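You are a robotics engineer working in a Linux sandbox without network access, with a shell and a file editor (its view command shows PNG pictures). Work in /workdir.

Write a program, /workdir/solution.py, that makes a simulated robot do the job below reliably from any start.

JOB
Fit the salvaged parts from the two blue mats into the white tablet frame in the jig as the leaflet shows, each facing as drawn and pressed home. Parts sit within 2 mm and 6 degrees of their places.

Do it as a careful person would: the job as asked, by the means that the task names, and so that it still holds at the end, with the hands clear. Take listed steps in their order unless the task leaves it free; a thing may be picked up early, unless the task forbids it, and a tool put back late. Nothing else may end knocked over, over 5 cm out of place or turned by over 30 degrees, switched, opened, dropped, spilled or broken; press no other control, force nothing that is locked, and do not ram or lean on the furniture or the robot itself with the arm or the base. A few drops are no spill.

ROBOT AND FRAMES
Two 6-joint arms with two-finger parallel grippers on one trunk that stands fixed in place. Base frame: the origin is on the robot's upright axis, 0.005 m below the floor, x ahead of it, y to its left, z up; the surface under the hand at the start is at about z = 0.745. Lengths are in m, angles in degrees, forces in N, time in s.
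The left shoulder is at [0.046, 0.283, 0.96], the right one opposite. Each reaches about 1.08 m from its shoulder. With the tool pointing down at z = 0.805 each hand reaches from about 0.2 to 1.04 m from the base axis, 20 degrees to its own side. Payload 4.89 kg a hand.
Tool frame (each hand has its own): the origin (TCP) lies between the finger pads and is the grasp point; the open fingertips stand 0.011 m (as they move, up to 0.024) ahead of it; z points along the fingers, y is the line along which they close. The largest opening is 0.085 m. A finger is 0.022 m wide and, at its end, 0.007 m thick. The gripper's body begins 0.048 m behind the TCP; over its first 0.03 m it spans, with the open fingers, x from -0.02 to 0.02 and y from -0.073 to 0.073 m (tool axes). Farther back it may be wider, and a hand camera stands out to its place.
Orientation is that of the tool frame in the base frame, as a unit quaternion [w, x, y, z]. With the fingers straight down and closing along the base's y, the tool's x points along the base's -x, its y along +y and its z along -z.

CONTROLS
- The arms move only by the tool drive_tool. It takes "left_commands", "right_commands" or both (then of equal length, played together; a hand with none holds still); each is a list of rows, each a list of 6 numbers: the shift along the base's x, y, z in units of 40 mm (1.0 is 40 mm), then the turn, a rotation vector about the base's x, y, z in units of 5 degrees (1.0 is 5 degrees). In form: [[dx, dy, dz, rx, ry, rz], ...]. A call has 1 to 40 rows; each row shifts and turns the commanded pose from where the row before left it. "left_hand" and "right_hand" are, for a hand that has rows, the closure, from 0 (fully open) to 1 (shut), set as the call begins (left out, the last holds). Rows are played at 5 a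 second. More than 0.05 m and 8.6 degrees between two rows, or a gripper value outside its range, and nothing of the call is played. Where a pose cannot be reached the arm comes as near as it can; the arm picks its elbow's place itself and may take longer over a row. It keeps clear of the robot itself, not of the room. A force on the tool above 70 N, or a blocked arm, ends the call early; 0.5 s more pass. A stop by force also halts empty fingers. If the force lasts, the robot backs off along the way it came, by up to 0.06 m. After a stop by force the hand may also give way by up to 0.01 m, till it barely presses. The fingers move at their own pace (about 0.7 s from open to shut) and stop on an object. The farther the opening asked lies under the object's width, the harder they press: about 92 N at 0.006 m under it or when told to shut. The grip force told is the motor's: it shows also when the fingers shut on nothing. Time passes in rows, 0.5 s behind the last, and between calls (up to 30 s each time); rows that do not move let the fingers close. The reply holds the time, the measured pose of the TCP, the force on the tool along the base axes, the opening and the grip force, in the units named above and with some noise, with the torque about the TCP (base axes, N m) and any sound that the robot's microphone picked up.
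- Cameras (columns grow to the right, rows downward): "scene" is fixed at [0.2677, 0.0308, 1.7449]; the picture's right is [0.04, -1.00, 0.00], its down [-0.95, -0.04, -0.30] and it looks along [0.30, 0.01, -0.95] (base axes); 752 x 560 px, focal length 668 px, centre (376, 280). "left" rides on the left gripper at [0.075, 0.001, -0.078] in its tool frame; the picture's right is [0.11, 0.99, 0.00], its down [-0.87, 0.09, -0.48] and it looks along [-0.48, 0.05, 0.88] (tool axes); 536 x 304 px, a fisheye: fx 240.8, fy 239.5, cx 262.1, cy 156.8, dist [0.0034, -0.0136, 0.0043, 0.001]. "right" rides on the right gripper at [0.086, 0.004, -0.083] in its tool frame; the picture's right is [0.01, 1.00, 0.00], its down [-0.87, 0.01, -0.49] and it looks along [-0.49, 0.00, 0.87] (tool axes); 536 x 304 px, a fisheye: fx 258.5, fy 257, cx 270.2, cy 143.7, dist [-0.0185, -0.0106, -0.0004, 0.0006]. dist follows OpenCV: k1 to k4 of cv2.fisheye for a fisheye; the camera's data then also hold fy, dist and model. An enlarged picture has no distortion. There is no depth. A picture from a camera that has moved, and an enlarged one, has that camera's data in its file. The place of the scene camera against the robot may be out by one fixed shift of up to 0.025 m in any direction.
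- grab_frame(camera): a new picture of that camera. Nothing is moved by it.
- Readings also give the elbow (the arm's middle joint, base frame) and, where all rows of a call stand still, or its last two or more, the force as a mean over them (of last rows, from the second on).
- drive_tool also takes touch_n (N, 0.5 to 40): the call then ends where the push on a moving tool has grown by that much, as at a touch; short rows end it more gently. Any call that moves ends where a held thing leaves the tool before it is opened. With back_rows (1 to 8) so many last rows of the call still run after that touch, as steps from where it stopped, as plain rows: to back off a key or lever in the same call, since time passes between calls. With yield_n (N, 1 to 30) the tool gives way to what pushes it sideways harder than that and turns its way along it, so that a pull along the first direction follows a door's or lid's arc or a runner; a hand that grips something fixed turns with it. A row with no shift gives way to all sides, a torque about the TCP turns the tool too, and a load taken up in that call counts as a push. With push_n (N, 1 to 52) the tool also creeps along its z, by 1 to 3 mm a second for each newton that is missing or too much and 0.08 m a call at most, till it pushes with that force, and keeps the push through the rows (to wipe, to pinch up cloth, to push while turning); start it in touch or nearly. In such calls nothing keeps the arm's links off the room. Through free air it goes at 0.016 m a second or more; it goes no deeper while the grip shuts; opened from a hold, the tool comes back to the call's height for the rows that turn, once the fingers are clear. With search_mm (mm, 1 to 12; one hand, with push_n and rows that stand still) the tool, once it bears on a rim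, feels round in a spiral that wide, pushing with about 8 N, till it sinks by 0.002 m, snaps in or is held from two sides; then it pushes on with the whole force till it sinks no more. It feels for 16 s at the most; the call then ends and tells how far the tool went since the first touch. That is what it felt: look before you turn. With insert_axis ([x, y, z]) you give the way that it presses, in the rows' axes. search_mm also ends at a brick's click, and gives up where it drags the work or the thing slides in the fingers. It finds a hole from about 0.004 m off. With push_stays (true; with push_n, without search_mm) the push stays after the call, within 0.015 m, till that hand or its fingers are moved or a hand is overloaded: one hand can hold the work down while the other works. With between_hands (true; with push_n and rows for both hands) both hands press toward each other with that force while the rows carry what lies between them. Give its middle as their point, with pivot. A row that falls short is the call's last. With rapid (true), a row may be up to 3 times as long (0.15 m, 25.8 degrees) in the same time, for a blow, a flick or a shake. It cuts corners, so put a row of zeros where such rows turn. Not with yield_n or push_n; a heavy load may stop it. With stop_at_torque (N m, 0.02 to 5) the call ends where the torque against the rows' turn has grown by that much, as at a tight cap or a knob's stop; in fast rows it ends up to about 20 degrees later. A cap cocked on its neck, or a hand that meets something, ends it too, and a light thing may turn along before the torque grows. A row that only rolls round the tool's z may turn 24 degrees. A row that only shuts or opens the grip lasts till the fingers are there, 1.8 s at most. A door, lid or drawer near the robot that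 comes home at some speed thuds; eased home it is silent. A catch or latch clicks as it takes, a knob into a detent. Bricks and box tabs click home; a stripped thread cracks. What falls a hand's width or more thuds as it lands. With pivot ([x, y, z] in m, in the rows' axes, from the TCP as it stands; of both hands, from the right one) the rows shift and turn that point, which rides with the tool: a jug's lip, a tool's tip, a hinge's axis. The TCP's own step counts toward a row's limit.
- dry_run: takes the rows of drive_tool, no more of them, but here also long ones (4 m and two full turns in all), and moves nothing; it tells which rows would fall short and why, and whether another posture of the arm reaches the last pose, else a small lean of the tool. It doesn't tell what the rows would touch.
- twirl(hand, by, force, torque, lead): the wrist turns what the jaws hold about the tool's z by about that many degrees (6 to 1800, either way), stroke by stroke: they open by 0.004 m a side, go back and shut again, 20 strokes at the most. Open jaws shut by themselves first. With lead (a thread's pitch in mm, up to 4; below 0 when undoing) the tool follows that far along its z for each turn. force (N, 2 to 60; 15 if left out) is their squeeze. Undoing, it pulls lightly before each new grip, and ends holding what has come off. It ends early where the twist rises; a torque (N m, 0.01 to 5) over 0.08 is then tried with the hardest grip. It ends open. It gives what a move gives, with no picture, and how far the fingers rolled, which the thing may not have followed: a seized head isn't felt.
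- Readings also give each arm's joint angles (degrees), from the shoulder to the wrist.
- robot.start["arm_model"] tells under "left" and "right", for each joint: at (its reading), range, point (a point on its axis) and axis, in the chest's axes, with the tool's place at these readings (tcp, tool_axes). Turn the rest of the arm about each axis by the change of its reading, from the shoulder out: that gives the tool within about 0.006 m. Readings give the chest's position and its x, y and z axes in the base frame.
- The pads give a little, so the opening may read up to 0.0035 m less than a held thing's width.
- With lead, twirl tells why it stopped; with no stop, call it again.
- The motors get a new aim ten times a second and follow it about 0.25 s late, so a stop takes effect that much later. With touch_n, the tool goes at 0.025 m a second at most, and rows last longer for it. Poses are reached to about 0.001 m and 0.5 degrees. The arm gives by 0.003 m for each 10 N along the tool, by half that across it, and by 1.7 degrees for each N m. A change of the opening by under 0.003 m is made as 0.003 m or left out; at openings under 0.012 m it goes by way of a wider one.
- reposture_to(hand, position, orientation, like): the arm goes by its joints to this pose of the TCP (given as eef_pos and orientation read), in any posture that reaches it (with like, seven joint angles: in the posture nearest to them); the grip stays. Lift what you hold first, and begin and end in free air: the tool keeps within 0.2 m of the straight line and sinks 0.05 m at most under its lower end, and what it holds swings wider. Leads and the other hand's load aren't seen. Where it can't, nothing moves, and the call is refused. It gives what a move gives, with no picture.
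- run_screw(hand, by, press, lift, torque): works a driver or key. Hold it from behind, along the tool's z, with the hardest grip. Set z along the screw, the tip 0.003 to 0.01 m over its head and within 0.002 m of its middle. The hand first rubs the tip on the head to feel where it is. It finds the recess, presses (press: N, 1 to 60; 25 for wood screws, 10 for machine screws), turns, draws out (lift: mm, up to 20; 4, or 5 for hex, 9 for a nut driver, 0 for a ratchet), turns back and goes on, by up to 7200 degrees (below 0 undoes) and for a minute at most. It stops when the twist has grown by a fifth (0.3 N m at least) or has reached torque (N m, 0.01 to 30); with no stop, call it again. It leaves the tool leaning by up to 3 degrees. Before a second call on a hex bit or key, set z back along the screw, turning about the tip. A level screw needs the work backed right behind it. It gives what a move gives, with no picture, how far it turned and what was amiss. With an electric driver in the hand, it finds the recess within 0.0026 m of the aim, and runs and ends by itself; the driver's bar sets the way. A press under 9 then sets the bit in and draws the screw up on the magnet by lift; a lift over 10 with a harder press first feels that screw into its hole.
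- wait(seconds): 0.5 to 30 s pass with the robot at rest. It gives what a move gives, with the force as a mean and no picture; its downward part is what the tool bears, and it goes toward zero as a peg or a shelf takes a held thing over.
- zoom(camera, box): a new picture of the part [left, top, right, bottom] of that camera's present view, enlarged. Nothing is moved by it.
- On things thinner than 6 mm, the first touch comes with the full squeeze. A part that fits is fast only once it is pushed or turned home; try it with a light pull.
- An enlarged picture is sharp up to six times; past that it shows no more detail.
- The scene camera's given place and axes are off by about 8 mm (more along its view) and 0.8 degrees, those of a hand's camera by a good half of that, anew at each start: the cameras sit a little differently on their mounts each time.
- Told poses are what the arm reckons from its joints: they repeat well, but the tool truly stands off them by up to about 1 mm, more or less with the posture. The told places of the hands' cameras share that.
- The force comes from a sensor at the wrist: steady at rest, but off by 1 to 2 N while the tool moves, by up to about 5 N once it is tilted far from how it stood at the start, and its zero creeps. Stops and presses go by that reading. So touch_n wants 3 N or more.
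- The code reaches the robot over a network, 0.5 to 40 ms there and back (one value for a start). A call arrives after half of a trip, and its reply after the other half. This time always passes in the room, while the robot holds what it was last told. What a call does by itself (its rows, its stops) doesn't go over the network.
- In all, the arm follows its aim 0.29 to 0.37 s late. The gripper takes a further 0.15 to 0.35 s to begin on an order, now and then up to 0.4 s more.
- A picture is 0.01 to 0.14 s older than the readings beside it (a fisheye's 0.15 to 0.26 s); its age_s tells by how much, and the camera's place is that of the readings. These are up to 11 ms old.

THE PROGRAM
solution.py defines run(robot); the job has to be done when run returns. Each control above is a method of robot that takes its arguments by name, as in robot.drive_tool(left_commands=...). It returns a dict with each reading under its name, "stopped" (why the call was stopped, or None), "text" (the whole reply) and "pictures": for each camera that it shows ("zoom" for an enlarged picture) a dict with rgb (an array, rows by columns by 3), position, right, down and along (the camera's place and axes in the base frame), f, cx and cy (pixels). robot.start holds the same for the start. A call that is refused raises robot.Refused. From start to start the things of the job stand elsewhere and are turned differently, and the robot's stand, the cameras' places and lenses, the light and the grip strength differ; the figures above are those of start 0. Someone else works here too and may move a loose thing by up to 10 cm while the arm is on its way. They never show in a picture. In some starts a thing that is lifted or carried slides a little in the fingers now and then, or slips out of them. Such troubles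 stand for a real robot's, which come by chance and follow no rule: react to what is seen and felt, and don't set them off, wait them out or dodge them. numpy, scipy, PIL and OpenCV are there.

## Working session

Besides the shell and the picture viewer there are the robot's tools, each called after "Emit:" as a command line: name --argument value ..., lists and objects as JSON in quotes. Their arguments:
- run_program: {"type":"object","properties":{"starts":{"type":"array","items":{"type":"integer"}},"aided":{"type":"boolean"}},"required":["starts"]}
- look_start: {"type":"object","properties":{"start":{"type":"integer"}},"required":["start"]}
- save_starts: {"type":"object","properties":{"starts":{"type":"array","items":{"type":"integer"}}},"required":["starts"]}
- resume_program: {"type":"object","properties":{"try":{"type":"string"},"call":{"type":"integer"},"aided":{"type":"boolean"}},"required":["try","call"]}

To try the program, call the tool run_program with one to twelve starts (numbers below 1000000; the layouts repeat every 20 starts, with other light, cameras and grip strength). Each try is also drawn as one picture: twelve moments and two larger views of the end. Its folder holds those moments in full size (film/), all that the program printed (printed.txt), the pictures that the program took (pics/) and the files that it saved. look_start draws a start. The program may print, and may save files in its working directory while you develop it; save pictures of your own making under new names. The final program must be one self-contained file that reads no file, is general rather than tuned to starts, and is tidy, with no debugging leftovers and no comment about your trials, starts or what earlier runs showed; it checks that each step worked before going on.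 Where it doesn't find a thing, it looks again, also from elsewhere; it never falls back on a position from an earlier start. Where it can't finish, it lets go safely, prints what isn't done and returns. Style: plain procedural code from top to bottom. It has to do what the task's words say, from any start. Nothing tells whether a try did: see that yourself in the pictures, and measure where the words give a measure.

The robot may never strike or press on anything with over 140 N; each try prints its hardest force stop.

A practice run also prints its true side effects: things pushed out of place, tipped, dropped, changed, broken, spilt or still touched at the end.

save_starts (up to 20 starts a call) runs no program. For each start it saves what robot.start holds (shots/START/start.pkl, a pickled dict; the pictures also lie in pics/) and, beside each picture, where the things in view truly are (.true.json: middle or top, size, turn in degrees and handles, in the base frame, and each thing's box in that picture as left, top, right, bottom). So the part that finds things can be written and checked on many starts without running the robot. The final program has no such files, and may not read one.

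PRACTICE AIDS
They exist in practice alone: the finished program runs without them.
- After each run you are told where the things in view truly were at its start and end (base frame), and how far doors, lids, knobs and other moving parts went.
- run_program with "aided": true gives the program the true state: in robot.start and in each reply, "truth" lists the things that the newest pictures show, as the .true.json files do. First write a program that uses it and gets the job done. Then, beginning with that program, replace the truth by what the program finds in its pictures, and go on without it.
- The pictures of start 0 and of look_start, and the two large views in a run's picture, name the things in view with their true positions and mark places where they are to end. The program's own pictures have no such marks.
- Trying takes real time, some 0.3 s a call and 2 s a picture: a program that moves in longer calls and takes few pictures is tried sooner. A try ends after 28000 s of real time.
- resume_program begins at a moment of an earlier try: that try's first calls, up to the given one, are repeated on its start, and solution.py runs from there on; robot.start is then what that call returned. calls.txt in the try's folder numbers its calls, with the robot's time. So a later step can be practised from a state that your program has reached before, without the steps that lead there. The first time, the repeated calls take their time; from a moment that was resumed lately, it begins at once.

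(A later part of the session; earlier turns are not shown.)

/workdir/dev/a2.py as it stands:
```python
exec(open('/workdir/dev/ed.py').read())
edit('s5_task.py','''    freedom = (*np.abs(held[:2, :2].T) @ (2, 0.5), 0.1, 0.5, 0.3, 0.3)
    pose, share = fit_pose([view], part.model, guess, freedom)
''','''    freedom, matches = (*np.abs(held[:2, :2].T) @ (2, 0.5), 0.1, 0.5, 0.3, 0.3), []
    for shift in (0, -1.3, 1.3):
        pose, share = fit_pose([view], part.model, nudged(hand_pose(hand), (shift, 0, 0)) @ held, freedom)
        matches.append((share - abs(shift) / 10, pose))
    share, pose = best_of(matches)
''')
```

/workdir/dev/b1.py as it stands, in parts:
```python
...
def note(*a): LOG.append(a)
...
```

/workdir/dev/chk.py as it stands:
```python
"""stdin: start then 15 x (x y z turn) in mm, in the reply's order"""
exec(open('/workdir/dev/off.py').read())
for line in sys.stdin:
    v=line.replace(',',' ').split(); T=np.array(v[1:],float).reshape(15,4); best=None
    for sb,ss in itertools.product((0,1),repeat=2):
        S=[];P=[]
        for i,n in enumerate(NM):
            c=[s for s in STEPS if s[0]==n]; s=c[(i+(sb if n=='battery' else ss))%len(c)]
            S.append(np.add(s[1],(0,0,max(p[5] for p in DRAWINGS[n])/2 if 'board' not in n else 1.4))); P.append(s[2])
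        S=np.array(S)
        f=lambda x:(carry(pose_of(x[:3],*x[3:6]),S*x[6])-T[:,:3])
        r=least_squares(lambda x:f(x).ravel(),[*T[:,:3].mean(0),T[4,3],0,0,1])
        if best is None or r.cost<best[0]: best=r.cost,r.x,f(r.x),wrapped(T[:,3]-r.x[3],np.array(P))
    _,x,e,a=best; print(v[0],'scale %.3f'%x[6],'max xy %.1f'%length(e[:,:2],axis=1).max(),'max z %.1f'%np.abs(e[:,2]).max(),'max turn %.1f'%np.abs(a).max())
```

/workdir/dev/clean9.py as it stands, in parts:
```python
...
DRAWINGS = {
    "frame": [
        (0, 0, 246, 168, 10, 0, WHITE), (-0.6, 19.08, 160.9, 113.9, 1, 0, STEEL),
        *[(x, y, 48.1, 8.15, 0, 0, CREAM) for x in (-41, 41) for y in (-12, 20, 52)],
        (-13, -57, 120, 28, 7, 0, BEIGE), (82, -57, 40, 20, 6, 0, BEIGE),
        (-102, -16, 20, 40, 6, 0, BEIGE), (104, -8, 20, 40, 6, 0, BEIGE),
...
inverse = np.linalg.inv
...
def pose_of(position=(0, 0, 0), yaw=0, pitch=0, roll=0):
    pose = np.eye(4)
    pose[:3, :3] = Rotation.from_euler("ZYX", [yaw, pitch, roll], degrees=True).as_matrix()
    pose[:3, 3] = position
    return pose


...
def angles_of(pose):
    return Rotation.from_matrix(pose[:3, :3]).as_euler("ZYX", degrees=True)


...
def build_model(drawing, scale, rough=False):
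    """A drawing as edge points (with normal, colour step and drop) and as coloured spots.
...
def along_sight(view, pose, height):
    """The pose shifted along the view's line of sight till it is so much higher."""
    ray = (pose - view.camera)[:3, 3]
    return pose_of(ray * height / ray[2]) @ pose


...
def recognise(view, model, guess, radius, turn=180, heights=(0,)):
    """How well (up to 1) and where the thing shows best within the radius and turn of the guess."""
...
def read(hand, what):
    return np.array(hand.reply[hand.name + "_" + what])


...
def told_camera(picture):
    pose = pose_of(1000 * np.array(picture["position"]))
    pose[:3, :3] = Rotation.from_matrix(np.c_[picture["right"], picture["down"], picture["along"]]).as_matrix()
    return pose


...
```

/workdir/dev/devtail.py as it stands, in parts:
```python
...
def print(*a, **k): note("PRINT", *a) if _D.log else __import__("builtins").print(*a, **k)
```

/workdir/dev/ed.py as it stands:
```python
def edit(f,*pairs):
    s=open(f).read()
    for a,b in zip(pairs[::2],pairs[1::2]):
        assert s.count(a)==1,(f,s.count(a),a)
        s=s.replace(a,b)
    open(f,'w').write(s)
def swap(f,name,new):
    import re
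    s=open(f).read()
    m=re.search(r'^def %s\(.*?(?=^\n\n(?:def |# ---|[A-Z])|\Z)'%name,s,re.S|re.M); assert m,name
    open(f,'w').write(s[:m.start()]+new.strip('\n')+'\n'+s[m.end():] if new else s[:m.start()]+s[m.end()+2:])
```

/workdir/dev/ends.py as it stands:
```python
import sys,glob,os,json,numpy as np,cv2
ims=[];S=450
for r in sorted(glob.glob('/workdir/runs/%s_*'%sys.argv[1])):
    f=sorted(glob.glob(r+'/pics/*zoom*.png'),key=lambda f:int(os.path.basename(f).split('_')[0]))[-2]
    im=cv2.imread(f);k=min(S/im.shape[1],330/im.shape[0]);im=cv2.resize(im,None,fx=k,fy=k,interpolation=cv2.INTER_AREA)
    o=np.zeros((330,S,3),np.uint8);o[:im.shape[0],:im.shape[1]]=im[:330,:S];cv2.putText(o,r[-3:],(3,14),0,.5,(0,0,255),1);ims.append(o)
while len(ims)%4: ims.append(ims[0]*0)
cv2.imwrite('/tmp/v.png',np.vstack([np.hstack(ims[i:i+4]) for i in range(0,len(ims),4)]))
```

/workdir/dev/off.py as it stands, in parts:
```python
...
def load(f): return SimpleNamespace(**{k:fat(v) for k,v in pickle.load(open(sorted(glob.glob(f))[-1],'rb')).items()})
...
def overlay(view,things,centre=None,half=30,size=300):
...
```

Emit:
run_program --starts '[340,341,343,344,345,346,349,352,354,359]'

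```text
start 340: the program ran to its end; ended at 1270 s after 759 calls; force stops 0; side effects: none; picture: runs/046_start340/film.png
truly, at the start (base frame, m): flat tablet battery middle [0.741, 0.346, 0.758], turned 109.0 degrees; flat tablet battery middle [0.739, 0.238, 0.758], turned -87.0 degrees; black tablet speaker middle [0.564, 0.373, 0.758], turned 97.0 degrees; black tablet speaker middle [0.555, 0.302, 0.758], turned 67.0 degrees; green main board middle [0.638, 0.292, 0.758], turned 69.0 degrees; teal charging board middle [0.71, -0.238, 0.758], turned -89.0 degrees; long shield can middle [0.639, -0.236, 0.758], turned 138.0 degrees; square shield can middle [0.642, -0.303, 0.758], turned -76.0 degrees; orange flex link middle [0.567, -0.257, 0.758], turned -81.0 degrees; white headphone jack middle [0.502, -0.267, 0.759], turned -81.0 degrees; gold aerial block middle [0.656, -0.363, 0.758], turned -81.0 degrees; camera module middle [0.579, -0.349, 0.76], turned 106.0 degrees; red buzzer motor middle [0.51, -0.342, 0.759], turned 126.0 degrees; narrow blue board middle [0.725, -0.338, 0.758], turned 90.0 degrees; grey side key middle [0.548, 0.236, 0.758], turned -92.0 degrees; blue parts mat middle [0.61, -0.303, 0.751], turned -81.0 degrees
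truly, at the end (base frame, m): flat tablet battery middle [0.697, 0.045, 0.761], turned -93.0 degrees; flat tablet battery middle [0.692, -0.036, 0.761], turned -93.0 degrees; black tablet speaker middle [0.662, -0.096, 0.761], turned -94.0 degrees; black tablet speaker middle [0.665, 0.106, 0.761], turned 87.0 degrees; green main board middle [0.62, 0.021, 0.761], turned -93.0 degrees; teal charging board middle [0.615, -0.071, 0.76], turned -93.0 degrees; long shield can middle [0.622, 0.059, 0.763], turned 87.0 degrees; square shield can middle [0.62, 0.021, 0.763], turned -3.0 degrees; orange flex link middle [0.616, -0.044, 0.763], turned -91.0 degrees; white headphone jack middle [0.621, 0.11, 0.761], turned -93.0 degrees; gold aerial block middle [0.71, 0.095, 0.76], turned 87.0 degrees; camera module middle [0.745, 0.099, 0.762], turned -93.0 degrees; red buzzer motor middle [0.706, -0.098, 0.761], turned 177.0 degrees; narrow blue board middle [0.736, -0.092, 0.76], turned -93.0 degrees; grey side key middle [0.725, 0.121, 0.761], turned -93.0 degrees; white battery middle [0.566, -0.509, 0.758], turned -93.0 degrees
Trying again: the left arm was stopped: stopped in row 4 (left hand): the held thing left the tool; the commanded pose is now the measured one.
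All 15 parts are fitted.

start 341: the program ran to its end; ended at 1138 s after 684 calls; force stops 1, the hardest at 70 N; side effects: none; picture: runs/046_start341/film.png
truly, at the start (base frame, m): flat tablet battery middle [0.715, 0.561, 0.757], turned -103.0 degrees; flat tablet battery middle [0.707, 0.466, 0.757], turned -79.0 degrees; black tablet speaker middle [0.521, 0.514, 0.757], turned -86.0 degrees; black tablet speaker middle [0.8, -0.007, 0.756], turned -9.0 degrees; green main board middle [0.599, 0.515, 0.757], turned 121.0 degrees; teal charging board middle [0.517, 0.569, 0.756], turned 154.0 degrees; long shield can middle [0.73, -0.017, 0.755], turned 66.0 degrees; square shield can middle [0.747, -0.068, 0.755], turned 117.0 degrees; orange flex link middle [0.662, -0.034, 0.755], turned -109.0 degrees; white headphone jack middle [0.592, -0.045, 0.757], turned 112.0 degrees; gold aerial block middle [0.75, -0.13, 0.756], turned -80.0 degrees; camera module middle [0.675, -0.119, 0.757], turned -79.0 degrees; red buzzer motor middle [0.605, -0.118, 0.756], turned -79.0 degrees; narrow blue board middle [0.817, -0.095, 0.755], turned -96.0 degrees; grey side key middle [0.517, 0.455, 0.757], turned -90.0 degrees; blue parts mat middle [0.705, -0.075, 0.749], turned -79.0 degrees
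truly, at the end (base frame, m): flat tablet battery middle [0.716, 0.218, 0.759], turned -83.0 degrees; flat tablet battery middle [0.726, 0.139, 0.759], turned -83.0 degrees; black tablet speaker middle [0.675, 0.273, 0.759], turned -83.0 degrees; black tablet speaker middle [0.707, 0.075, 0.759], turned -83.0 degrees; green main board middle [0.645, 0.182, 0.759], turned -83.0 degrees; teal charging board middle [0.657, 0.09, 0.758], turned -83.0 degrees; long shield can middle [0.641, 0.219, 0.761], turned 97.0 degrees; square shield can middle [0.645, 0.182, 0.761], turned 97.0 degrees; orange flex link middle [0.653, 0.117, 0.762], turned -83.0 degrees; white headphone jack middle [0.631, 0.268, 0.76], turned -83.0 degrees; gold aerial block middle [0.72, 0.269, 0.759], turned -83.0 degrees; camera module middle [0.754, 0.279, 0.76], turned -173.0 degrees; red buzzer motor middle [0.751, 0.08, 0.759], turned -83.0 degrees; narrow blue board middle [0.779, 0.091, 0.758], turned -83.0 degrees; grey side key middle [0.731, 0.298, 0.759], turned -83.0 degrees; blue charging lead middle [0.545, 0.678, 0.745]
All 15 parts are fitted.

start 343: the program ran to its end; ended at 1273 s after 761 calls; force stops 0; side effects: none; picture: runs/046_start343/film.png
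truly, at the start (base frame, m): flat tablet battery middle [0.548, 0.37, 0.753], turned 105.0 degrees; flat tablet battery middle [0.562, 0.274, 0.753], turned -81.0 degrees; black tablet speaker middle [0.382, 0.371, 0.754], turned -75.0 degrees; black tablet speaker middle [0.671, -0.186, 0.755], turned 12.0 degrees; green main board middle [0.459, 0.312, 0.753], turned -91.0 degrees; teal charging board middle [0.385, 0.313, 0.753], turned -163.0 degrees; long shield can middle [0.597, -0.182, 0.753], turned 90.0 degrees; square shield can middle [0.608, -0.241, 0.753], turned -93.0 degrees; orange flex link middle [0.531, -0.205, 0.754], turned -81.0 degrees; white headphone jack middle [0.465, -0.216, 0.755], turned -81.0 degrees; gold aerial block middle [0.622, -0.303, 0.754], turned 120.0 degrees; camera module middle [0.543, -0.288, 0.755], turned -74.0 degrees; red buzzer motor middle [0.481, -0.287, 0.755], turned -93.0 degrees; narrow blue board middle [0.687, -0.271, 0.754], turned -81.0 degrees; grey side key middle [0.381, 0.252, 0.754], turned -65.0 degrees; blue parts mat middle [0.574, -0.246, 0.746], turned -81.0 degrees
truly, at the end (base frame, m): flat tablet battery middle [0.605, 0.05, 0.756], turned -85.0 degrees; flat tablet battery middle [0.612, -0.031, 0.756], turned -85.0 degrees; black tablet speaker middle [0.564, 0.107, 0.757], turned -85.0 degrees; black tablet speaker middle [0.59, -0.095, 0.757], turned -85.0 degrees; green main board middle [0.532, 0.016, 0.756], turned -85.0 degrees; teal charging board middle [0.54, -0.078, 0.756], turned -85.0 degrees; long shield can middle [0.528, 0.053, 0.759], turned 95.0 degrees; square shield can middle [0.532, 0.016, 0.759], turned -175.0 degrees; orange flex link middle [0.537, -0.05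, 0.759], turned -85.0 degrees; white headphone jack middle [0.52, 0.104, 0.757], turned -85.0 degrees; gold aerial block middle [0.61, 0.102, 0.756], turned 95.0 degrees; camera module middle [0.645, 0.111, 0.757], turned -85.0 degrees; red buzzer motor middle [0.635, -0.091, 0.757], turned 95.0 degrees; narrow blue board middle [0.664, -0.081, 0.756], turned -85.0 degrees; grey side key middle [0.622, 0.13, 0.757], turned -85.0 degrees; blue charging lead middle [0.431, 0.524, 0.743]
Trying again: the right arm was stopped: stopped in row 8 (right hand): the held thing left the tool; the commanded pose is now the measured one.
All 15 parts are fitted.

start 344: the program ran to its end; ended at 1371 s after 816 calls; force stops 0; side effects: none; picture: runs/046_start344/film.png
truly, at the start (base frame, m): flat tablet battery middle [0.615, 0.447, 0.751], turned 113.0 degrees; flat tablet battery middle [0.622, 0.342, 0.751], turned 73.0 degrees; black tablet speaker middle [0.425, 0.433, 0.751], turned 73.0 degrees; black tablet speaker middle [0.694, -0.157, 0.751], turned 1.0 degrees; green main board middle [0.51, 0.379, 0.751], turned 86.0 degrees; teal charging board middle [0.433, 0.38, 0.75], turned -1.0 degrees; long shield can middle [0.622, -0.153, 0.75], turned 84.0 degrees; square shield can middle [0.618, -0.221, 0.75], turned 104.0 degrees; orange flex link middle [0.547, -0.17, 0.75], turned 99.0 degrees; white headphone jack middle [0.477, -0.167, 0.752], turned 86.0 degrees; gold aerial block middle [0.696, -0.259, 0.751], turned -24.0 degrees; camera module middle [0.473, -0.241, 0.752], turned 76.0 degrees; red buzzer motor middle [0.55, -0.259, 0.751], turned 85.0 degrees; narrow blue board middle [0.626, -0.281, 0.75], turned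 -26.0 degrees; grey side key middle [0.436, 0.317, 0.751], turned 119.0 degrees; white battery middle [0.528, -0.433, 0.751], turned -98.0 degrees
truly, at the end (base frame, m): flat tablet battery middle [0.626, 0.041, 0.754], turned -87.0 degrees; flat tablet battery middle [0.622, 0.121, 0.754], turned -87.0 degrees; black tablet speaker middle [0.583, 0.178, 0.755], turned -87.0 degrees; black tablet speaker middle [0.603, -0.023, 0.754], turned -87.0 degrees; green main board middle [0.548, 0.089, 0.754], turned -87.0 degrees; teal charging board middle [0.554, -0.004, 0.754], turned -87.0 degrees; long shield can middle [0.546, 0.126, 0.757], turned 93.0 degrees; square shield can middle [0.548, 0.089, 0.757], turned 93.0 degrees; orange flex link middle [0.552, 0.023, 0.757], turned 94.0 degrees; white headphone jack middle [0.539, 0.176, 0.755], turned -87.0 degrees; gold aerial block middle [0.628, 0.172, 0.754], turned -87.0 degrees; camera module middle [0.663, 0.18, 0.755], turned 3.0 degrees; red buzzer motor middle [0.648, -0.02, 0.755], turned 3.0 degrees; narrow blue board middle [0.677, -0.01, 0.754], turned -87.0 degrees; grey side key middle [0.641, 0.2, 0.755], turned 93.0 degrees; blue charging lead middle [0.461, 0.553, 0.74]
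Trying again: the left arm was stopped: stopped in row 6 (left hand): the held thing left the tool; the commanded pose is now the measured one.
Trying again: the left arm was stopped: stopped in row 22 (left hand): the held thing left the tool; the commanded pose is now the measured one.
Trying again: the right arm was stopped: stopped in row 12 (right hand): the held thing left the tool; the commanded pose is now the measured one.
Trying again: the left arm was stopped: stopped in row 18 (left hand): the held thing left the tool; the commanded pose is now the measured one.
All 15 parts are fitted.

start 345: the program ran to its end; ended at 1167 s after 709 calls; force stops 0; side effects: none; picture: runs/046_start345/film.png
truly, at the start (base frame, m): flat tablet battery middle [0.566, 0.415, 0.756], turned 76.0 degrees; flat tablet battery middle [0.579, 0.322, 0.756], turned -78.0 degrees; black tablet speaker middle [0.392, 0.405, 0.756], turned -53.0 degrees; black tablet speaker middle [0.599, -0.192, 0.756], turned 10.0 degrees; green main board middle [0.47, 0.352, 0.756], turned 92.0 degrees; teal charging board middle [0.394, 0.357, 0.755], turned 15.0 degrees; long shield can middle [0.526, -0.19, 0.754], turned -76.0 degrees; square shield can middle [0.533, -0.246, 0.754], turned -112.0 degrees; orange flex link middle [0.46, -0.202, 0.754], turned -110.0 degrees; white headphone jack middle [0.4, -0.215, 0.756], turned -83.0 degrees; gold aerial block middle [0.542, -0.306, 0.755], turned -83.0 degrees; camera module middle [0.472, -0.292, 0.756], turned -83.0 degrees; red buzzer motor middle [0.408, -0.286, 0.756], turned -83.0 degrees; narrow blue board middle [0.607, -0.281, 0.755], turned -83.0 degrees; grey side key middle [0.399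, 0.294, 0.757], turned -86.0 degrees; blue parts mat middle [0.501, -0.251, 0.748], turned -83.0 degrees
truly, at the end (base frame, m): flat tablet battery middle [0.579, 0.086, 0.758], turned -90.0 degrees; flat tablet battery middle [0.579, 0.005, 0.758], turned -90.0 degrees; black tablet speaker middle [0.544, 0.145, 0.758], turned -90.0 degrees; black tablet speaker middle [0.553, -0.056, 0.758], turned -90.0 degrees; green main board middle [0.504, 0.058, 0.758], turned -90.0 degrees; teal charging board middle [0.505, -0.035, 0.757], turned -89.0 degrees; long shield can middle [0.504, 0.095, 0.76], turned -90.0 degrees; square shield can middle [0.504, 0.058, 0.76], turned -90.0 degrees; orange flex link middle [0.504, -0.008, 0.76], turned -90.0 degrees; white headphone jack middle [0.5, 0.145, 0.758], turned -89.0 degrees; gold aerial block middle [0.588, 0.136, 0.757], turned 90.0 degrees; camera module middle [0.624, 0.142, 0.759], turned 1.0 degrees; red buzzer motor middle [0.598, -0.056, 0.758], turned -90.0 degrees; narrow blue board middle [0.627, -0.048, 0.757], turned -90.0 degrees; grey side key middle [0.602, 0.163, 0.758], turned -90.0 degrees; white battery middle [0.457, -0.51, 0.755], turned -64.0 degrees
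Trying again: the right arm was stopped: stopped in row 14 (right hand): the held thing left the tool; the commanded pose is now the measured one.
All 15 parts are fitted.

start 346: the program ran to its end; ended at 1308 s after 769 calls; force stops 0; side effects: none; picture: runs/046_start346/film.png
truly, at the start (base frame, m): flat tablet battery middle [0.711, 0.331, 0.752], turned 78.0 degrees; flat tablet battery middle [0.712, 0.235, 0.752], turned 108.0 degrees; black tablet speaker middle [0.519, 0.329, 0.752], turned -96.0 degrees; black tablet speaker middle [0.52, 0.277, 0.752], turned -90.0 degrees; green main board middle [0.604, 0.272, 0.752], turned 92.0 degrees; teal charging board middle [0.677, -0.213, 0.751], turned 90.0 degrees; long shield can middle [0.61, -0.207, 0.75], turned -64.0 degrees; square shield can middle [0.618, -0.27, 0.75], turned 67.0 degrees; orange flex link middle [0.546, -0.225, 0.75], turned -84.0 degrees; white headphone jack middle [0.477, -0.226, 0.752], turned 92.0 degrees; gold aerial block middle [0.614, -0.323, 0.751], turned 109.0 degrees; camera module middle [0.549, -0.306, 0.752], turned -86.0 degrees; red buzzer motor middle [0.484, -0.293, 0.752], turned -105.0 degrees; narrow blue board middle [0.684, -0.301, 0.751], turned -59.0 degrees; grey side key middle [0.52, 0.213, 0.752], turned -88.0 degrees; blue parts mat middle [0.581, -0.266, 0.744], turned -86.0 degrees
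truly, at the end (base frame, m): flat tablet battery middle [0.673, 0.065, 0.754], turned -89.0 degrees; flat tablet battery middle [0.674, -0.016, 0.754], turned -90.0 degrees; black tablet speaker middle [0.647, -0.079, 0.755], turned 90.0 degrees; black tablet speaker middle [0.637, 0.125, 0.755], turned 90.0 degrees; green main board middle [0.597, 0.037, 0.754], turned -89.0 degrees; teal charging board middle [0.598, -0.057, 0.754], turned -90.0 degrees; long shield can middle [0.597, 0.074, 0.757], turned -90.0 degrees; square shield can middle [0.597, 0.037, 0.757], turned 0.0 degrees; orange flex link middle [0.598, -0.03, 0.757], turned -88.0 degrees; white headphone jack middle [0.592, 0.126, 0.755], turned -89.0 degrees; gold aerial block middle [0.683, 0.117, 0.754], turned 90.0 degrees; camera module middle [0.718, 0.123, 0.755], turned -90.0 degrees; red buzzer motor middle [0.693, -0.078, 0.755], turned -179.0 degrees; narrow blue board middle [0.722, -0.07, 0.754], turned -90.0 degrees; white battery middle [0.525, -0.525, 0.752], turned -83.0 degrees; blue charging lead middle [0.51, 0.561, 0.74]
Trying again: the right arm was stopped: stopped in row 5 (right hand): the held thing left the tool; the commanded pose is now the measured one.
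Trying again: the left arm was stopped: stopped in row 23 (left hand): the held thing left the tool; the commanded pose is now the measured one.
All 15 parts are fitted.

start 349: the program ran to its end; ended at 1194 s after 724 calls; force stops 0; side effects: none; picture: runs/046_start349/film.png
truly, at the start (base frame, m): flat tablet battery middle [0.628, 0.412, 0.758], turned -113.0 degrees; flat tablet battery middle [0.615, 0.318, 0.758], turned -89.0 degrees; black tablet speaker middle [0.593, -0.194, 0.758], turned 41.0 degrees; black tablet speaker middle [0.433, 0.452, 0.758], turned -86.0 degrees; green main board middle [0.51, 0.378, 0.758], turned 55.0 degrees; teal charging board middle [0.426, 0.389, 0.757], turned -158.0 degrees; long shield can middle [0.527, -0.192, 0.756], turned -57.0 degrees; square shield can middle [0.529, -0.257, 0.756], turned -113.0 degrees; orange flex link middle [0.458, -0.213, 0.756], turned 96.0 degrees; white headphone jack middle [0.399, -0.224, 0.758], turned 119.0 degrees; gold aerial block middle [0.541, -0.318, 0.757], turned 114.0 degrees; camera module middle [0.47, -0.305, 0.758], turned 105.0 degrees; red buzzer motor middle [0.411, -0.302, 0.758], turned 104.0 degrees; narrow blue board middle [0.608, -0.297, 0.757], turned -87.0 degrees; grey side key middle [0.416, 0.327, 0.758], turned -97.0 degrees; blue parts mat middle [0.535, 0.373, 0.75], turned -97.0 degrees
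truly, at the end (base frame, m): flat tablet battery middle [0.588, 0.096, 0.761], turned -93.0 degrees; flat tablet battery middle [0.585, 0.014, 0.761], turned -93.0 degrees; black tablet speaker middle [0.554, -0.047, 0.761], turned 87.0 degrees; black tablet speaker middle [0.555, 0.158, 0.761], turned 87.0 degrees; green main board middle [0.51, 0.071, 0.761], turned -93.0 degrees; teal charging board middle [0.506, -0.023, 0.76], turned -93.0 degrees; long shield can middle [0.512, 0.109, 0.763], turned -92.0 degrees; square shield can middle [0.51, 0.071, 0.763], turned -3.0 degrees; orange flex link middle [0.507, 0.005, 0.763], turned 87.0 degrees; white headphone jack middle [0.511, 0.161, 0.761], turned -93.0 degrees; gold aerial block middle [0.6, 0.147, 0.76], turned -92.0 degrees; camera module middle [0.636, 0.151, 0.762], turned -92.0 degrees; red buzzer motor middle [0.599, -0.049, 0.761], turned 177.0 degrees; narrow blue board middle [0.63, -0.042, 0.76], turned -93.0 degrees; grey side key middle [0.616, 0.173, 0.761], turned -93.0 degrees; white battery middle [0.444, -0.481, 0.758], turned -96.0 degrees
Trying again: the left arm was stopped: stopped in row 6 (left hand): the held thing left the tool; the commanded pose is now the measured one.
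All 15 parts are fitted.

start 352: the program ran to its end; ended at 1482 s after 918 calls; force stops 0; side effects: none; picture: runs/046_start352/film.png
truly, at the start (base frame, m): flat tablet battery middle [0.574, 0.279, 0.746], turned -65.0 degrees; flat tablet battery middle [0.572, 0.166, 0.746], turned 82.0 degrees; black tablet speaker middle [0.382, 0.28, 0.746], turned 70.0 degrees; black tablet speaker middle [0.379, 0.222, 0.746], turned 100.0 degrees; green main board middle [0.466, 0.215, 0.746], turned 107.0 degrees; teal charging board middle [0.615, -0.334, 0.745], turned -80.0 degrees; long shield can middle [0.553, -0.317, 0.745], turned 99.0 degrees; square shield can middle [0.538, -0.381, 0.745], turned -62.0 degrees; orange flex link middle [0.479, -0.316, 0.744], turned -94.0 degrees; white headphone jack middle [0.411, -0.317, 0.746], turned -87.0 degrees; gold aerial block middle [0.538, -0.441, 0.745], turned -95.0 degrees; camera module middle [0.468, -0.414, 0.747], turned -90.0 degrees; red buzzer motor middle [0.406, -0.391, 0.746], turned -95.0 degrees; narrow blue board middle [0.609, -0.429, 0.745], turned -95.0 degrees; grey side key middle [0.38, 0.154, 0.746], turned -89.0 degrees; bare tablet frame middle [0.553, -0.009, 0.751], turned -75.0 degrees
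truly, at the end (base frame, m): flat tablet battery middle [0.586, -0.05, 0.751], turned -75.0 degrees; flat tablet battery middle [0.564, 0.031, 0.752], turned -75.0 degrees; black tablet speaker middle [0.512, 0.081, 0.754], turned -74.0 degrees; black tablet speaker middle [0.575, -0.12, 0.75], turned 106.0 degrees; green main board middle [0.495, -0.018, 0.751], turned -75.0 degrees; teal charging board middle [0.521, -0.111, 0.749], turned -75.0 degrees; long shield can middle [0.485, 0.02, 0.755], turned 105.0 degrees; square shield can middle [0.495, -0.018, 0.754], turned -164.0 degrees; orange flex link middle [0.514, -0.084, 0.753], turned -74.0 degrees; white headphone jack middle [0.467, 0.07, 0.754], turned -75.0 degrees; gold aerial block middle [0.56, 0.085, 0.753], turned 105.0 degrees; camera module middle [0.594, 0.1, 0.755], turned -165.0 degrees; red buzzer motor middle [0.62, -0.107, 0.75], turned -164.0 degrees; narrow blue board middle [0.648, -0.092, 0.75], turned -75.0 degrees; grey side key middle [0.567, 0.116, 0.755], turned -73.0 degrees; white battery middle [0.422, -0.563, 0.746], turned -102.0 degrees
Trying again: the right arm was stopped: stopped in row 17 (right hand): the held thing left the tool; the commanded pose is now the measured one.
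Trying again: the square shield can slipped out on the way.
All 15 parts are fitted.

start 354: the program ran to its end; ended at 1462 s after 830 calls; force stops 0; side effects: none; picture: runs/046_start354/film.png
truly, at the start (base frame, m): flat tablet battery middle [0.772, 0.464, 0.758], turned -120.0 degrees; flat tablet battery middle [0.758, 0.35, 0.758], turned 62.0 degrees; black tablet speaker middle [0.582, 0.504, 0.758], turned 101.0 degrees; black tablet speaker middle [0.571, 0.439, 0.758], turned 108.0 degrees; green main board middle [0.657, 0.423, 0.758], turned -83.0 degrees; teal charging board middle [0.819, -0.172, 0.757], turned 83.0 degrees; long shield can middle [0.743, -0.174, 0.756], turned 112.0 degrees; square shield can middle [0.742, -0.234, 0.756], turned 107.0 degrees; orange flex link middle [0.676, -0.187, 0.756], turned -84.0 degrees; white headphone jack middle [0.604, -0.186, 0.758], turned 93.0 degrees; gold aerial block middle [0.751, -0.294, 0.757], turned -86.0 degrees; camera module middle [0.676, -0.277, 0.758], turned -99.0 degrees; red buzzer motor middle [0.612, -0.264, 0.758], turned 82.0 degrees; narrow blue board middle [0.824, -0.271, 0.757], turned 90.0 degrees; grey side key middle [0.558, 0.371, 0.758], turned -99.0 degrees; blue parts mat middle [0.71, -0.232, 0.75], turned -86.0 degrees
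truly, at the end (base frame, m): flat tablet battery middle [0.695, 0.109, 0.761], turned -56.0 degrees; flat tablet battery middle [0.743, 0.037, 0.763], turned -56.0 degrees; black tablet speaker middle [0.756, -0.034, 0.764], turned 124.0 degrees; black tablet speaker middle [0.627, 0.141, 0.761], turned 124.0 degrees; green main board middle [0.644, 0.039, 0.762], turned -56.0 degrees; teal charging board middle [0.7, -0.044, 0.763], turned -55.0 degrees; long shield can middle [0.621, 0.072, 0.764], turned 125.0 degrees; square shield can middle [0.644, 0.039, 0.764], turned 34.0 degrees; orange flex link middle [0.684, -0.019, 0.766], turned -55.0 degrees; white headphone jack middle [0.587, 0.115, 0.761], turned -56.0 degrees; gold aerial block middle [0.672, 0.16, 0.76], turned -55.0 degrees; camera module middle [0.7, 0.187, 0.762], turned -146.0 degrees; red buzzer motor middle [0.796, -0.007, 0.765], turned 34.0 degrees; narrow blue board middle [0.818, 0.018, 0.763], turned -55.0 degrees; grey side key middle [0.669, 0.193, 0.761], turned -56.0 degrees; blue charging lead middle [0.567, 0.645, 0.746]
Trying again: the right arm was stopped: stopped in row 4 (right hand): the held thing left the tool; the commanded pose is now the measured one.
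All 15 parts are fitted.

start 359: the program ran to its end; ended at 1464 s after 874 calls; force stops 0; side effects: none; picture: runs/046_start359/film.png
truly, at the start (base frame, m): flat tablet battery middle [0.529, -0.323, 0.753], turned 75.0 degrees; flat tablet battery middle [0.548, -0.22, 0.753], turned 88.0 degrees; black tablet speaker middle [0.716, -0.358, 0.754], turned 89.0 degrees; black tablet speaker middle [0.736, -0.298, 0.754], turned -90.0 degrees; green main board middle [0.651, -0.285, 0.753], turned 65.0 degrees; teal charging board middle [0.551, 0.247, 0.753], turned -109.0 degrees; long shield can middle [0.619, 0.229, 0.752], turned -92.0 degrees; square shield can middle [0.627, 0.298, 0.752], turned -80.0 degrees; orange flex link middle [0.684, 0.24, 0.752], turned 86.0 degrees; white headphone jack middle [0.742, 0.235, 0.754], turned 80.0 degrees; gold aerial block middle [0.623, 0.352, 0.753], turned -83.0 degrees; camera module middle [0.69, 0.327, 0.754], turned 86.0 degrees; red buzzer motor middle [0.75, 0.308, 0.754], turned 86.0 degrees; narrow blue board middle [0.559, 0.345, 0.753], turned 71.0 degrees; grey side key middle [0.74, -0.24, 0.754], turned 81.0 degrees; blue parts mat middle [0.621, -0.281, 0.746], turned 81.0 degrees
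truly, at the end (base frame, m): flat tablet battery middle [0.62, 0.008, 0.758], turned -73.0 degrees; flat tablet battery middle [0.645, -0.073, 0.759], turned -73.0 degrees; black tablet speaker middle [0.566, 0.056, 0.759], turned -73.0 degrees; black tablet speaker middle [0.637, -0.143, 0.76], turned 107.0 degrees; green main board middle [0.553, -0.043, 0.76], turned -73.0 degrees; teal charging board middle [0.582, -0.136, 0.76], turned -72.0 degrees; long shield can middle [0.541, -0.006, 0.762], turned -74.0 degrees; square shield can middle [0.553, -0.043, 0.762], turned -73.0 degrees; orange flex link middle [0.574, -0.109, 0.763], turned 107.0 degrees; white headphone jack middle [0.522, 0.043, 0.76], turned -73.0 degrees; gold aerial block middle [0.614, 0.061, 0.757], turned -73.0 degrees; camera module middle [0.647, 0.078, 0.758], turned -72.0 degrees; red buzzer motor middle [0.682, -0.129, 0.76], turned 17.0 degrees; narrow blue board middle [0.709, -0.112, 0.758], turned -73.0 degrees; grey side key middle [0.619, 0.093, 0.758], turned 108.0 degrees; white battery middle [0.543, -0.521, 0.753], turned -101.0 degrees
All 15 parts are fitted.
```

```bash
cd /workdir/dev; python3 chk.py <<'E'
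340 697 45 761 -93,692 -36 761 -93,662 -96 761 -94,665 106 761 87,620 21 761 -93,615 -71 760 -93,622 59 763 87,620 21 763 -3,616 -44 763 -91,621 110 761 -93,710 95 760 87,745 99 762 -93,706 -98 761 177,736 -92 760 -93,725 121 761 -93
341 716 218 759 -83,726 139 759 -83,675 273 759 -83,707 75 759 -83,645 182 759 -83,657 90 758 -83,641 219 761 97,645 182 761 97,653 117 762 -83,631 268 760 -83,720 269 759 -83,754 279 760 -173,751 80 759 -83,779 91 758 -83,731 298 759 -83
343 605 50 756 -85,612 -31 756 -85,564 107 757 -85,590 -95 757 -85,532 16 756 -85,540 -78 756 -85,528 53 759 95,532 16 759 -175,537 -50 759 -85,520 104 757 -85,610 102 756 95,645 111 757 -85,635 -91 757 95,664 -81 756 -85,622 130 757 -85
344 626 41 754 -87,622 121 754 -87,583 178 755 -87,603 -23 754 -87,548 89 754 -87,554 -4 754 -87,546 126 757 93,548 89 757 93,552 23 757 94,539 176 755 -87,628 172 754 -87,663 180 755 3,648 -20 755 3,677 -10 754 -87,641 200 755 93
345 579 86 758 -90,579 5 758 -90,544 145 758 -90,553 -56 758 -90,504 58 758 -90,505 -35 757 -89,504 95 760 -90,504 58 760 -90,504 -8 760 -90,500 145 758 -89,588 136 757 90,624 142 759 1,598 -56 758 -90,627 -48 757 -90,602 163 758 -90
349 588 96 761 -93,585 14 761 -93,554 -47 761 87,555 158 761 87,510 71 761 -93,506 -23 760 -93,512 109 763 -92,510 71 763 -3,507 5 763 87,511 161 761 -93,600 147 760 -92,636 151 762 -92,599 -49 761 177,630 -42 760 -93,616 173 761 -93
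352 586 -50 751 -75,564 31 752 -75,512 81 754 -74,575 -120 750 106,495 -18 751 -75,521 -111 749 -75,485 20 755 105,495 -18 754 -164,514 -84 753 -74,467 70 754 -75,560 85 753 105,594 100 755 -165,620 -107 750 -164,648 -92 750 -75,567 116 755 -73
354 695 109 761 -56,743 37 763 -56,756 -34 764 124,627 141 761 124,644 39 762 -56,700 -44 763 -55,621 72 764 125,644 39 764 34,684 -19 766 -55,587 115 761 -56,672 160 760 -55,700 187 762 -146,796 -7 765 34,818 18 763 -55,669 193 761 -56
359 620 8 758 -73,645 -73 759 -73,566 56 759 -73,637 -143 760 107,553 -43 760 -73,582 -136 760 -72,541 -6 762 -74,553 -43 762 -73,574 -109 763 107,522 43 760 -73,614 61 757 -73,647 78 758 -72,682 -129 760 17,709 -112 758 -73,619 93 758 108
E
sed -e 's/reshape(15,4)/reshape(14,4)/' -e 's/enumerate(NM)/enumerate(NM[:14])/' chk.py > a2.py; echo "346 673 65 754 -89,674 -16 754 -90,647 -79 755 90,637 125 755 90,597 37 754 -89,598 -57 754 -90,597 74 757 -90,597 37 757 0,598 -30 757 -88,592 126 755 -89,683 117 754 90,718 123 755 -90,693 -78 755 -179,722 -70 754 -90" | python3 a2.py
sed -i -e 's/S=450/S=330/' -e 's/%4/%5/' -e 's/i+4/i+5/' -e 's/len(ims),4/len(ims),5/' ends.py; python3 ends.py 046
```

```text
340 scale 0.980 max xy 0.7 max z 0.6 max turn 2.2
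341 scale 0.973 max xy 0.6 max z 0.7 max turn 0.1
343 scale 0.987 max xy 0.5 max z 0.4 max turn 0.0
344 scale 0.979 max xy 0.7 max z 0.5 max turn 0.5
345 scale 0.976 max xy 0.7 max z 0.6 max turn 0.6
349 scale 0.993 max xy 0.7 max z 0.6 max turn 0.6
352 scale 1.023 max xy 0.8 max z 0.5 max turn 1.8
354 scale 1.055 max xy 0.6 max z 0.7 max turn 0.8
359 scale 1.025 max xy 0.6 max z 0.5 max turn 1.4
346 scale 0.991 max xy 0.5 max z 0.4 max turn 1.4
```

View /tmp/v.png

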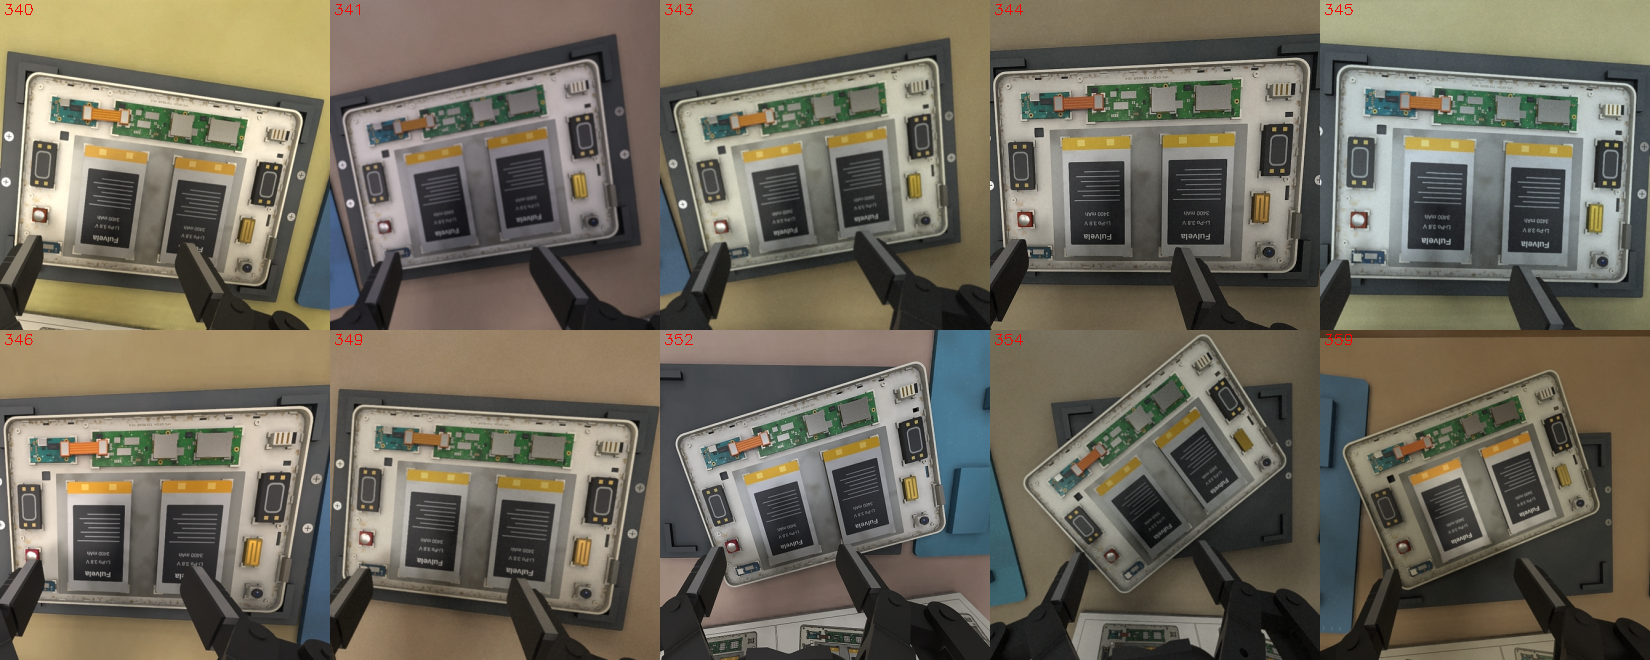

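```bash
cd /workdir/dev; cmp ../solution.py clean9.py && echo same; cat > a.py <<'E'
exec(open('/workdir/dev/off.py').read())
import json
from PIL import Image
ims=[]
for s,sc,g in (('346',0.991,(653,24,752,-89.5)),('345',0.976,(560,45,756,-90)),('349',0.993,(566,56,759,-93))):
    f=sorted(glob.glob('/workdir/runs/046_start%s/pics/*zoom*.png'%s),key=lambda f:int(os.path.basename(f).split('_')[0]))[-2]
    j=json.load(open(f[:-4]+'.json')); j['rgb']=np.array(Image.open(f).convert('RGB'))
    im=cv2.GaussianBlur(np.float32(j['rgb']),(0,0),.6); im*=200/np.percentile(im,92)
    v=SimpleNamespace(lens=j,camera=told_camera(j),image=im,blockers=[])
    near=[]
    for n,seat in (('aerial block',(-93,30,0)),('side key',(-120.55,44.45,0))):
        m=build_model(DRAWINGS[n],sc); gs=pose_of(g[:3],g[3])@pose_of(np.array(seat)*sc); q,p=recognise(v,m,gs,6,5); p=along_sight(v,p,(gs-p)[2,3]); near.append((inverse(gs)@p))
    note(s,q,'key relative to aerial',(near[1]-near[0])[:2,3],angles_of(near[1])[0]); ims.append(overlay(v,[(m,p)],half=22,size=330))
Image.fromarray(np.hstack(ims)).save('/tmp/v.png')
E
python3 a.py; awk 'NF>4' ../runs/046_start341/calls.txt | grep -v "as much as" | cut -c1-220 | head -5
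```

```text
same
0 0 346 0.380 key relative to aerial [2.68 1.03] 0.118
0 0 345 0.575 key relative to aerial [-9.93  4.13] 1.657
0 0 349 0.958 key relative to aerial [ 0.12 -0.12] -0.118
```

View /tmp/v.png

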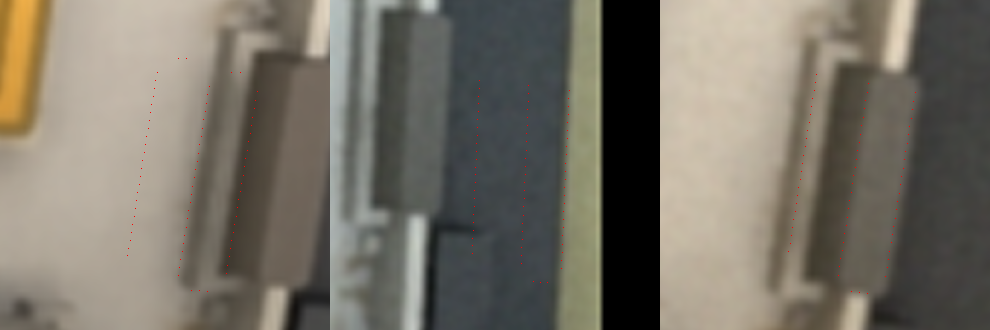

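```bash
cd /workdir; cmp solution.py dev/clean9.py && echo "identical to tested build"; python -c "import ast;ast.parse(open('solution.py').read());print('parses')"; wc -l solution.py; grep -nE "truth|open\(|pickle|imwrite|\.save\(|np\.load|imread" solution.py || echo "no file or truth access"
```

```text
identical to tested build
parses
1472 solution.py
no file or truth access
```

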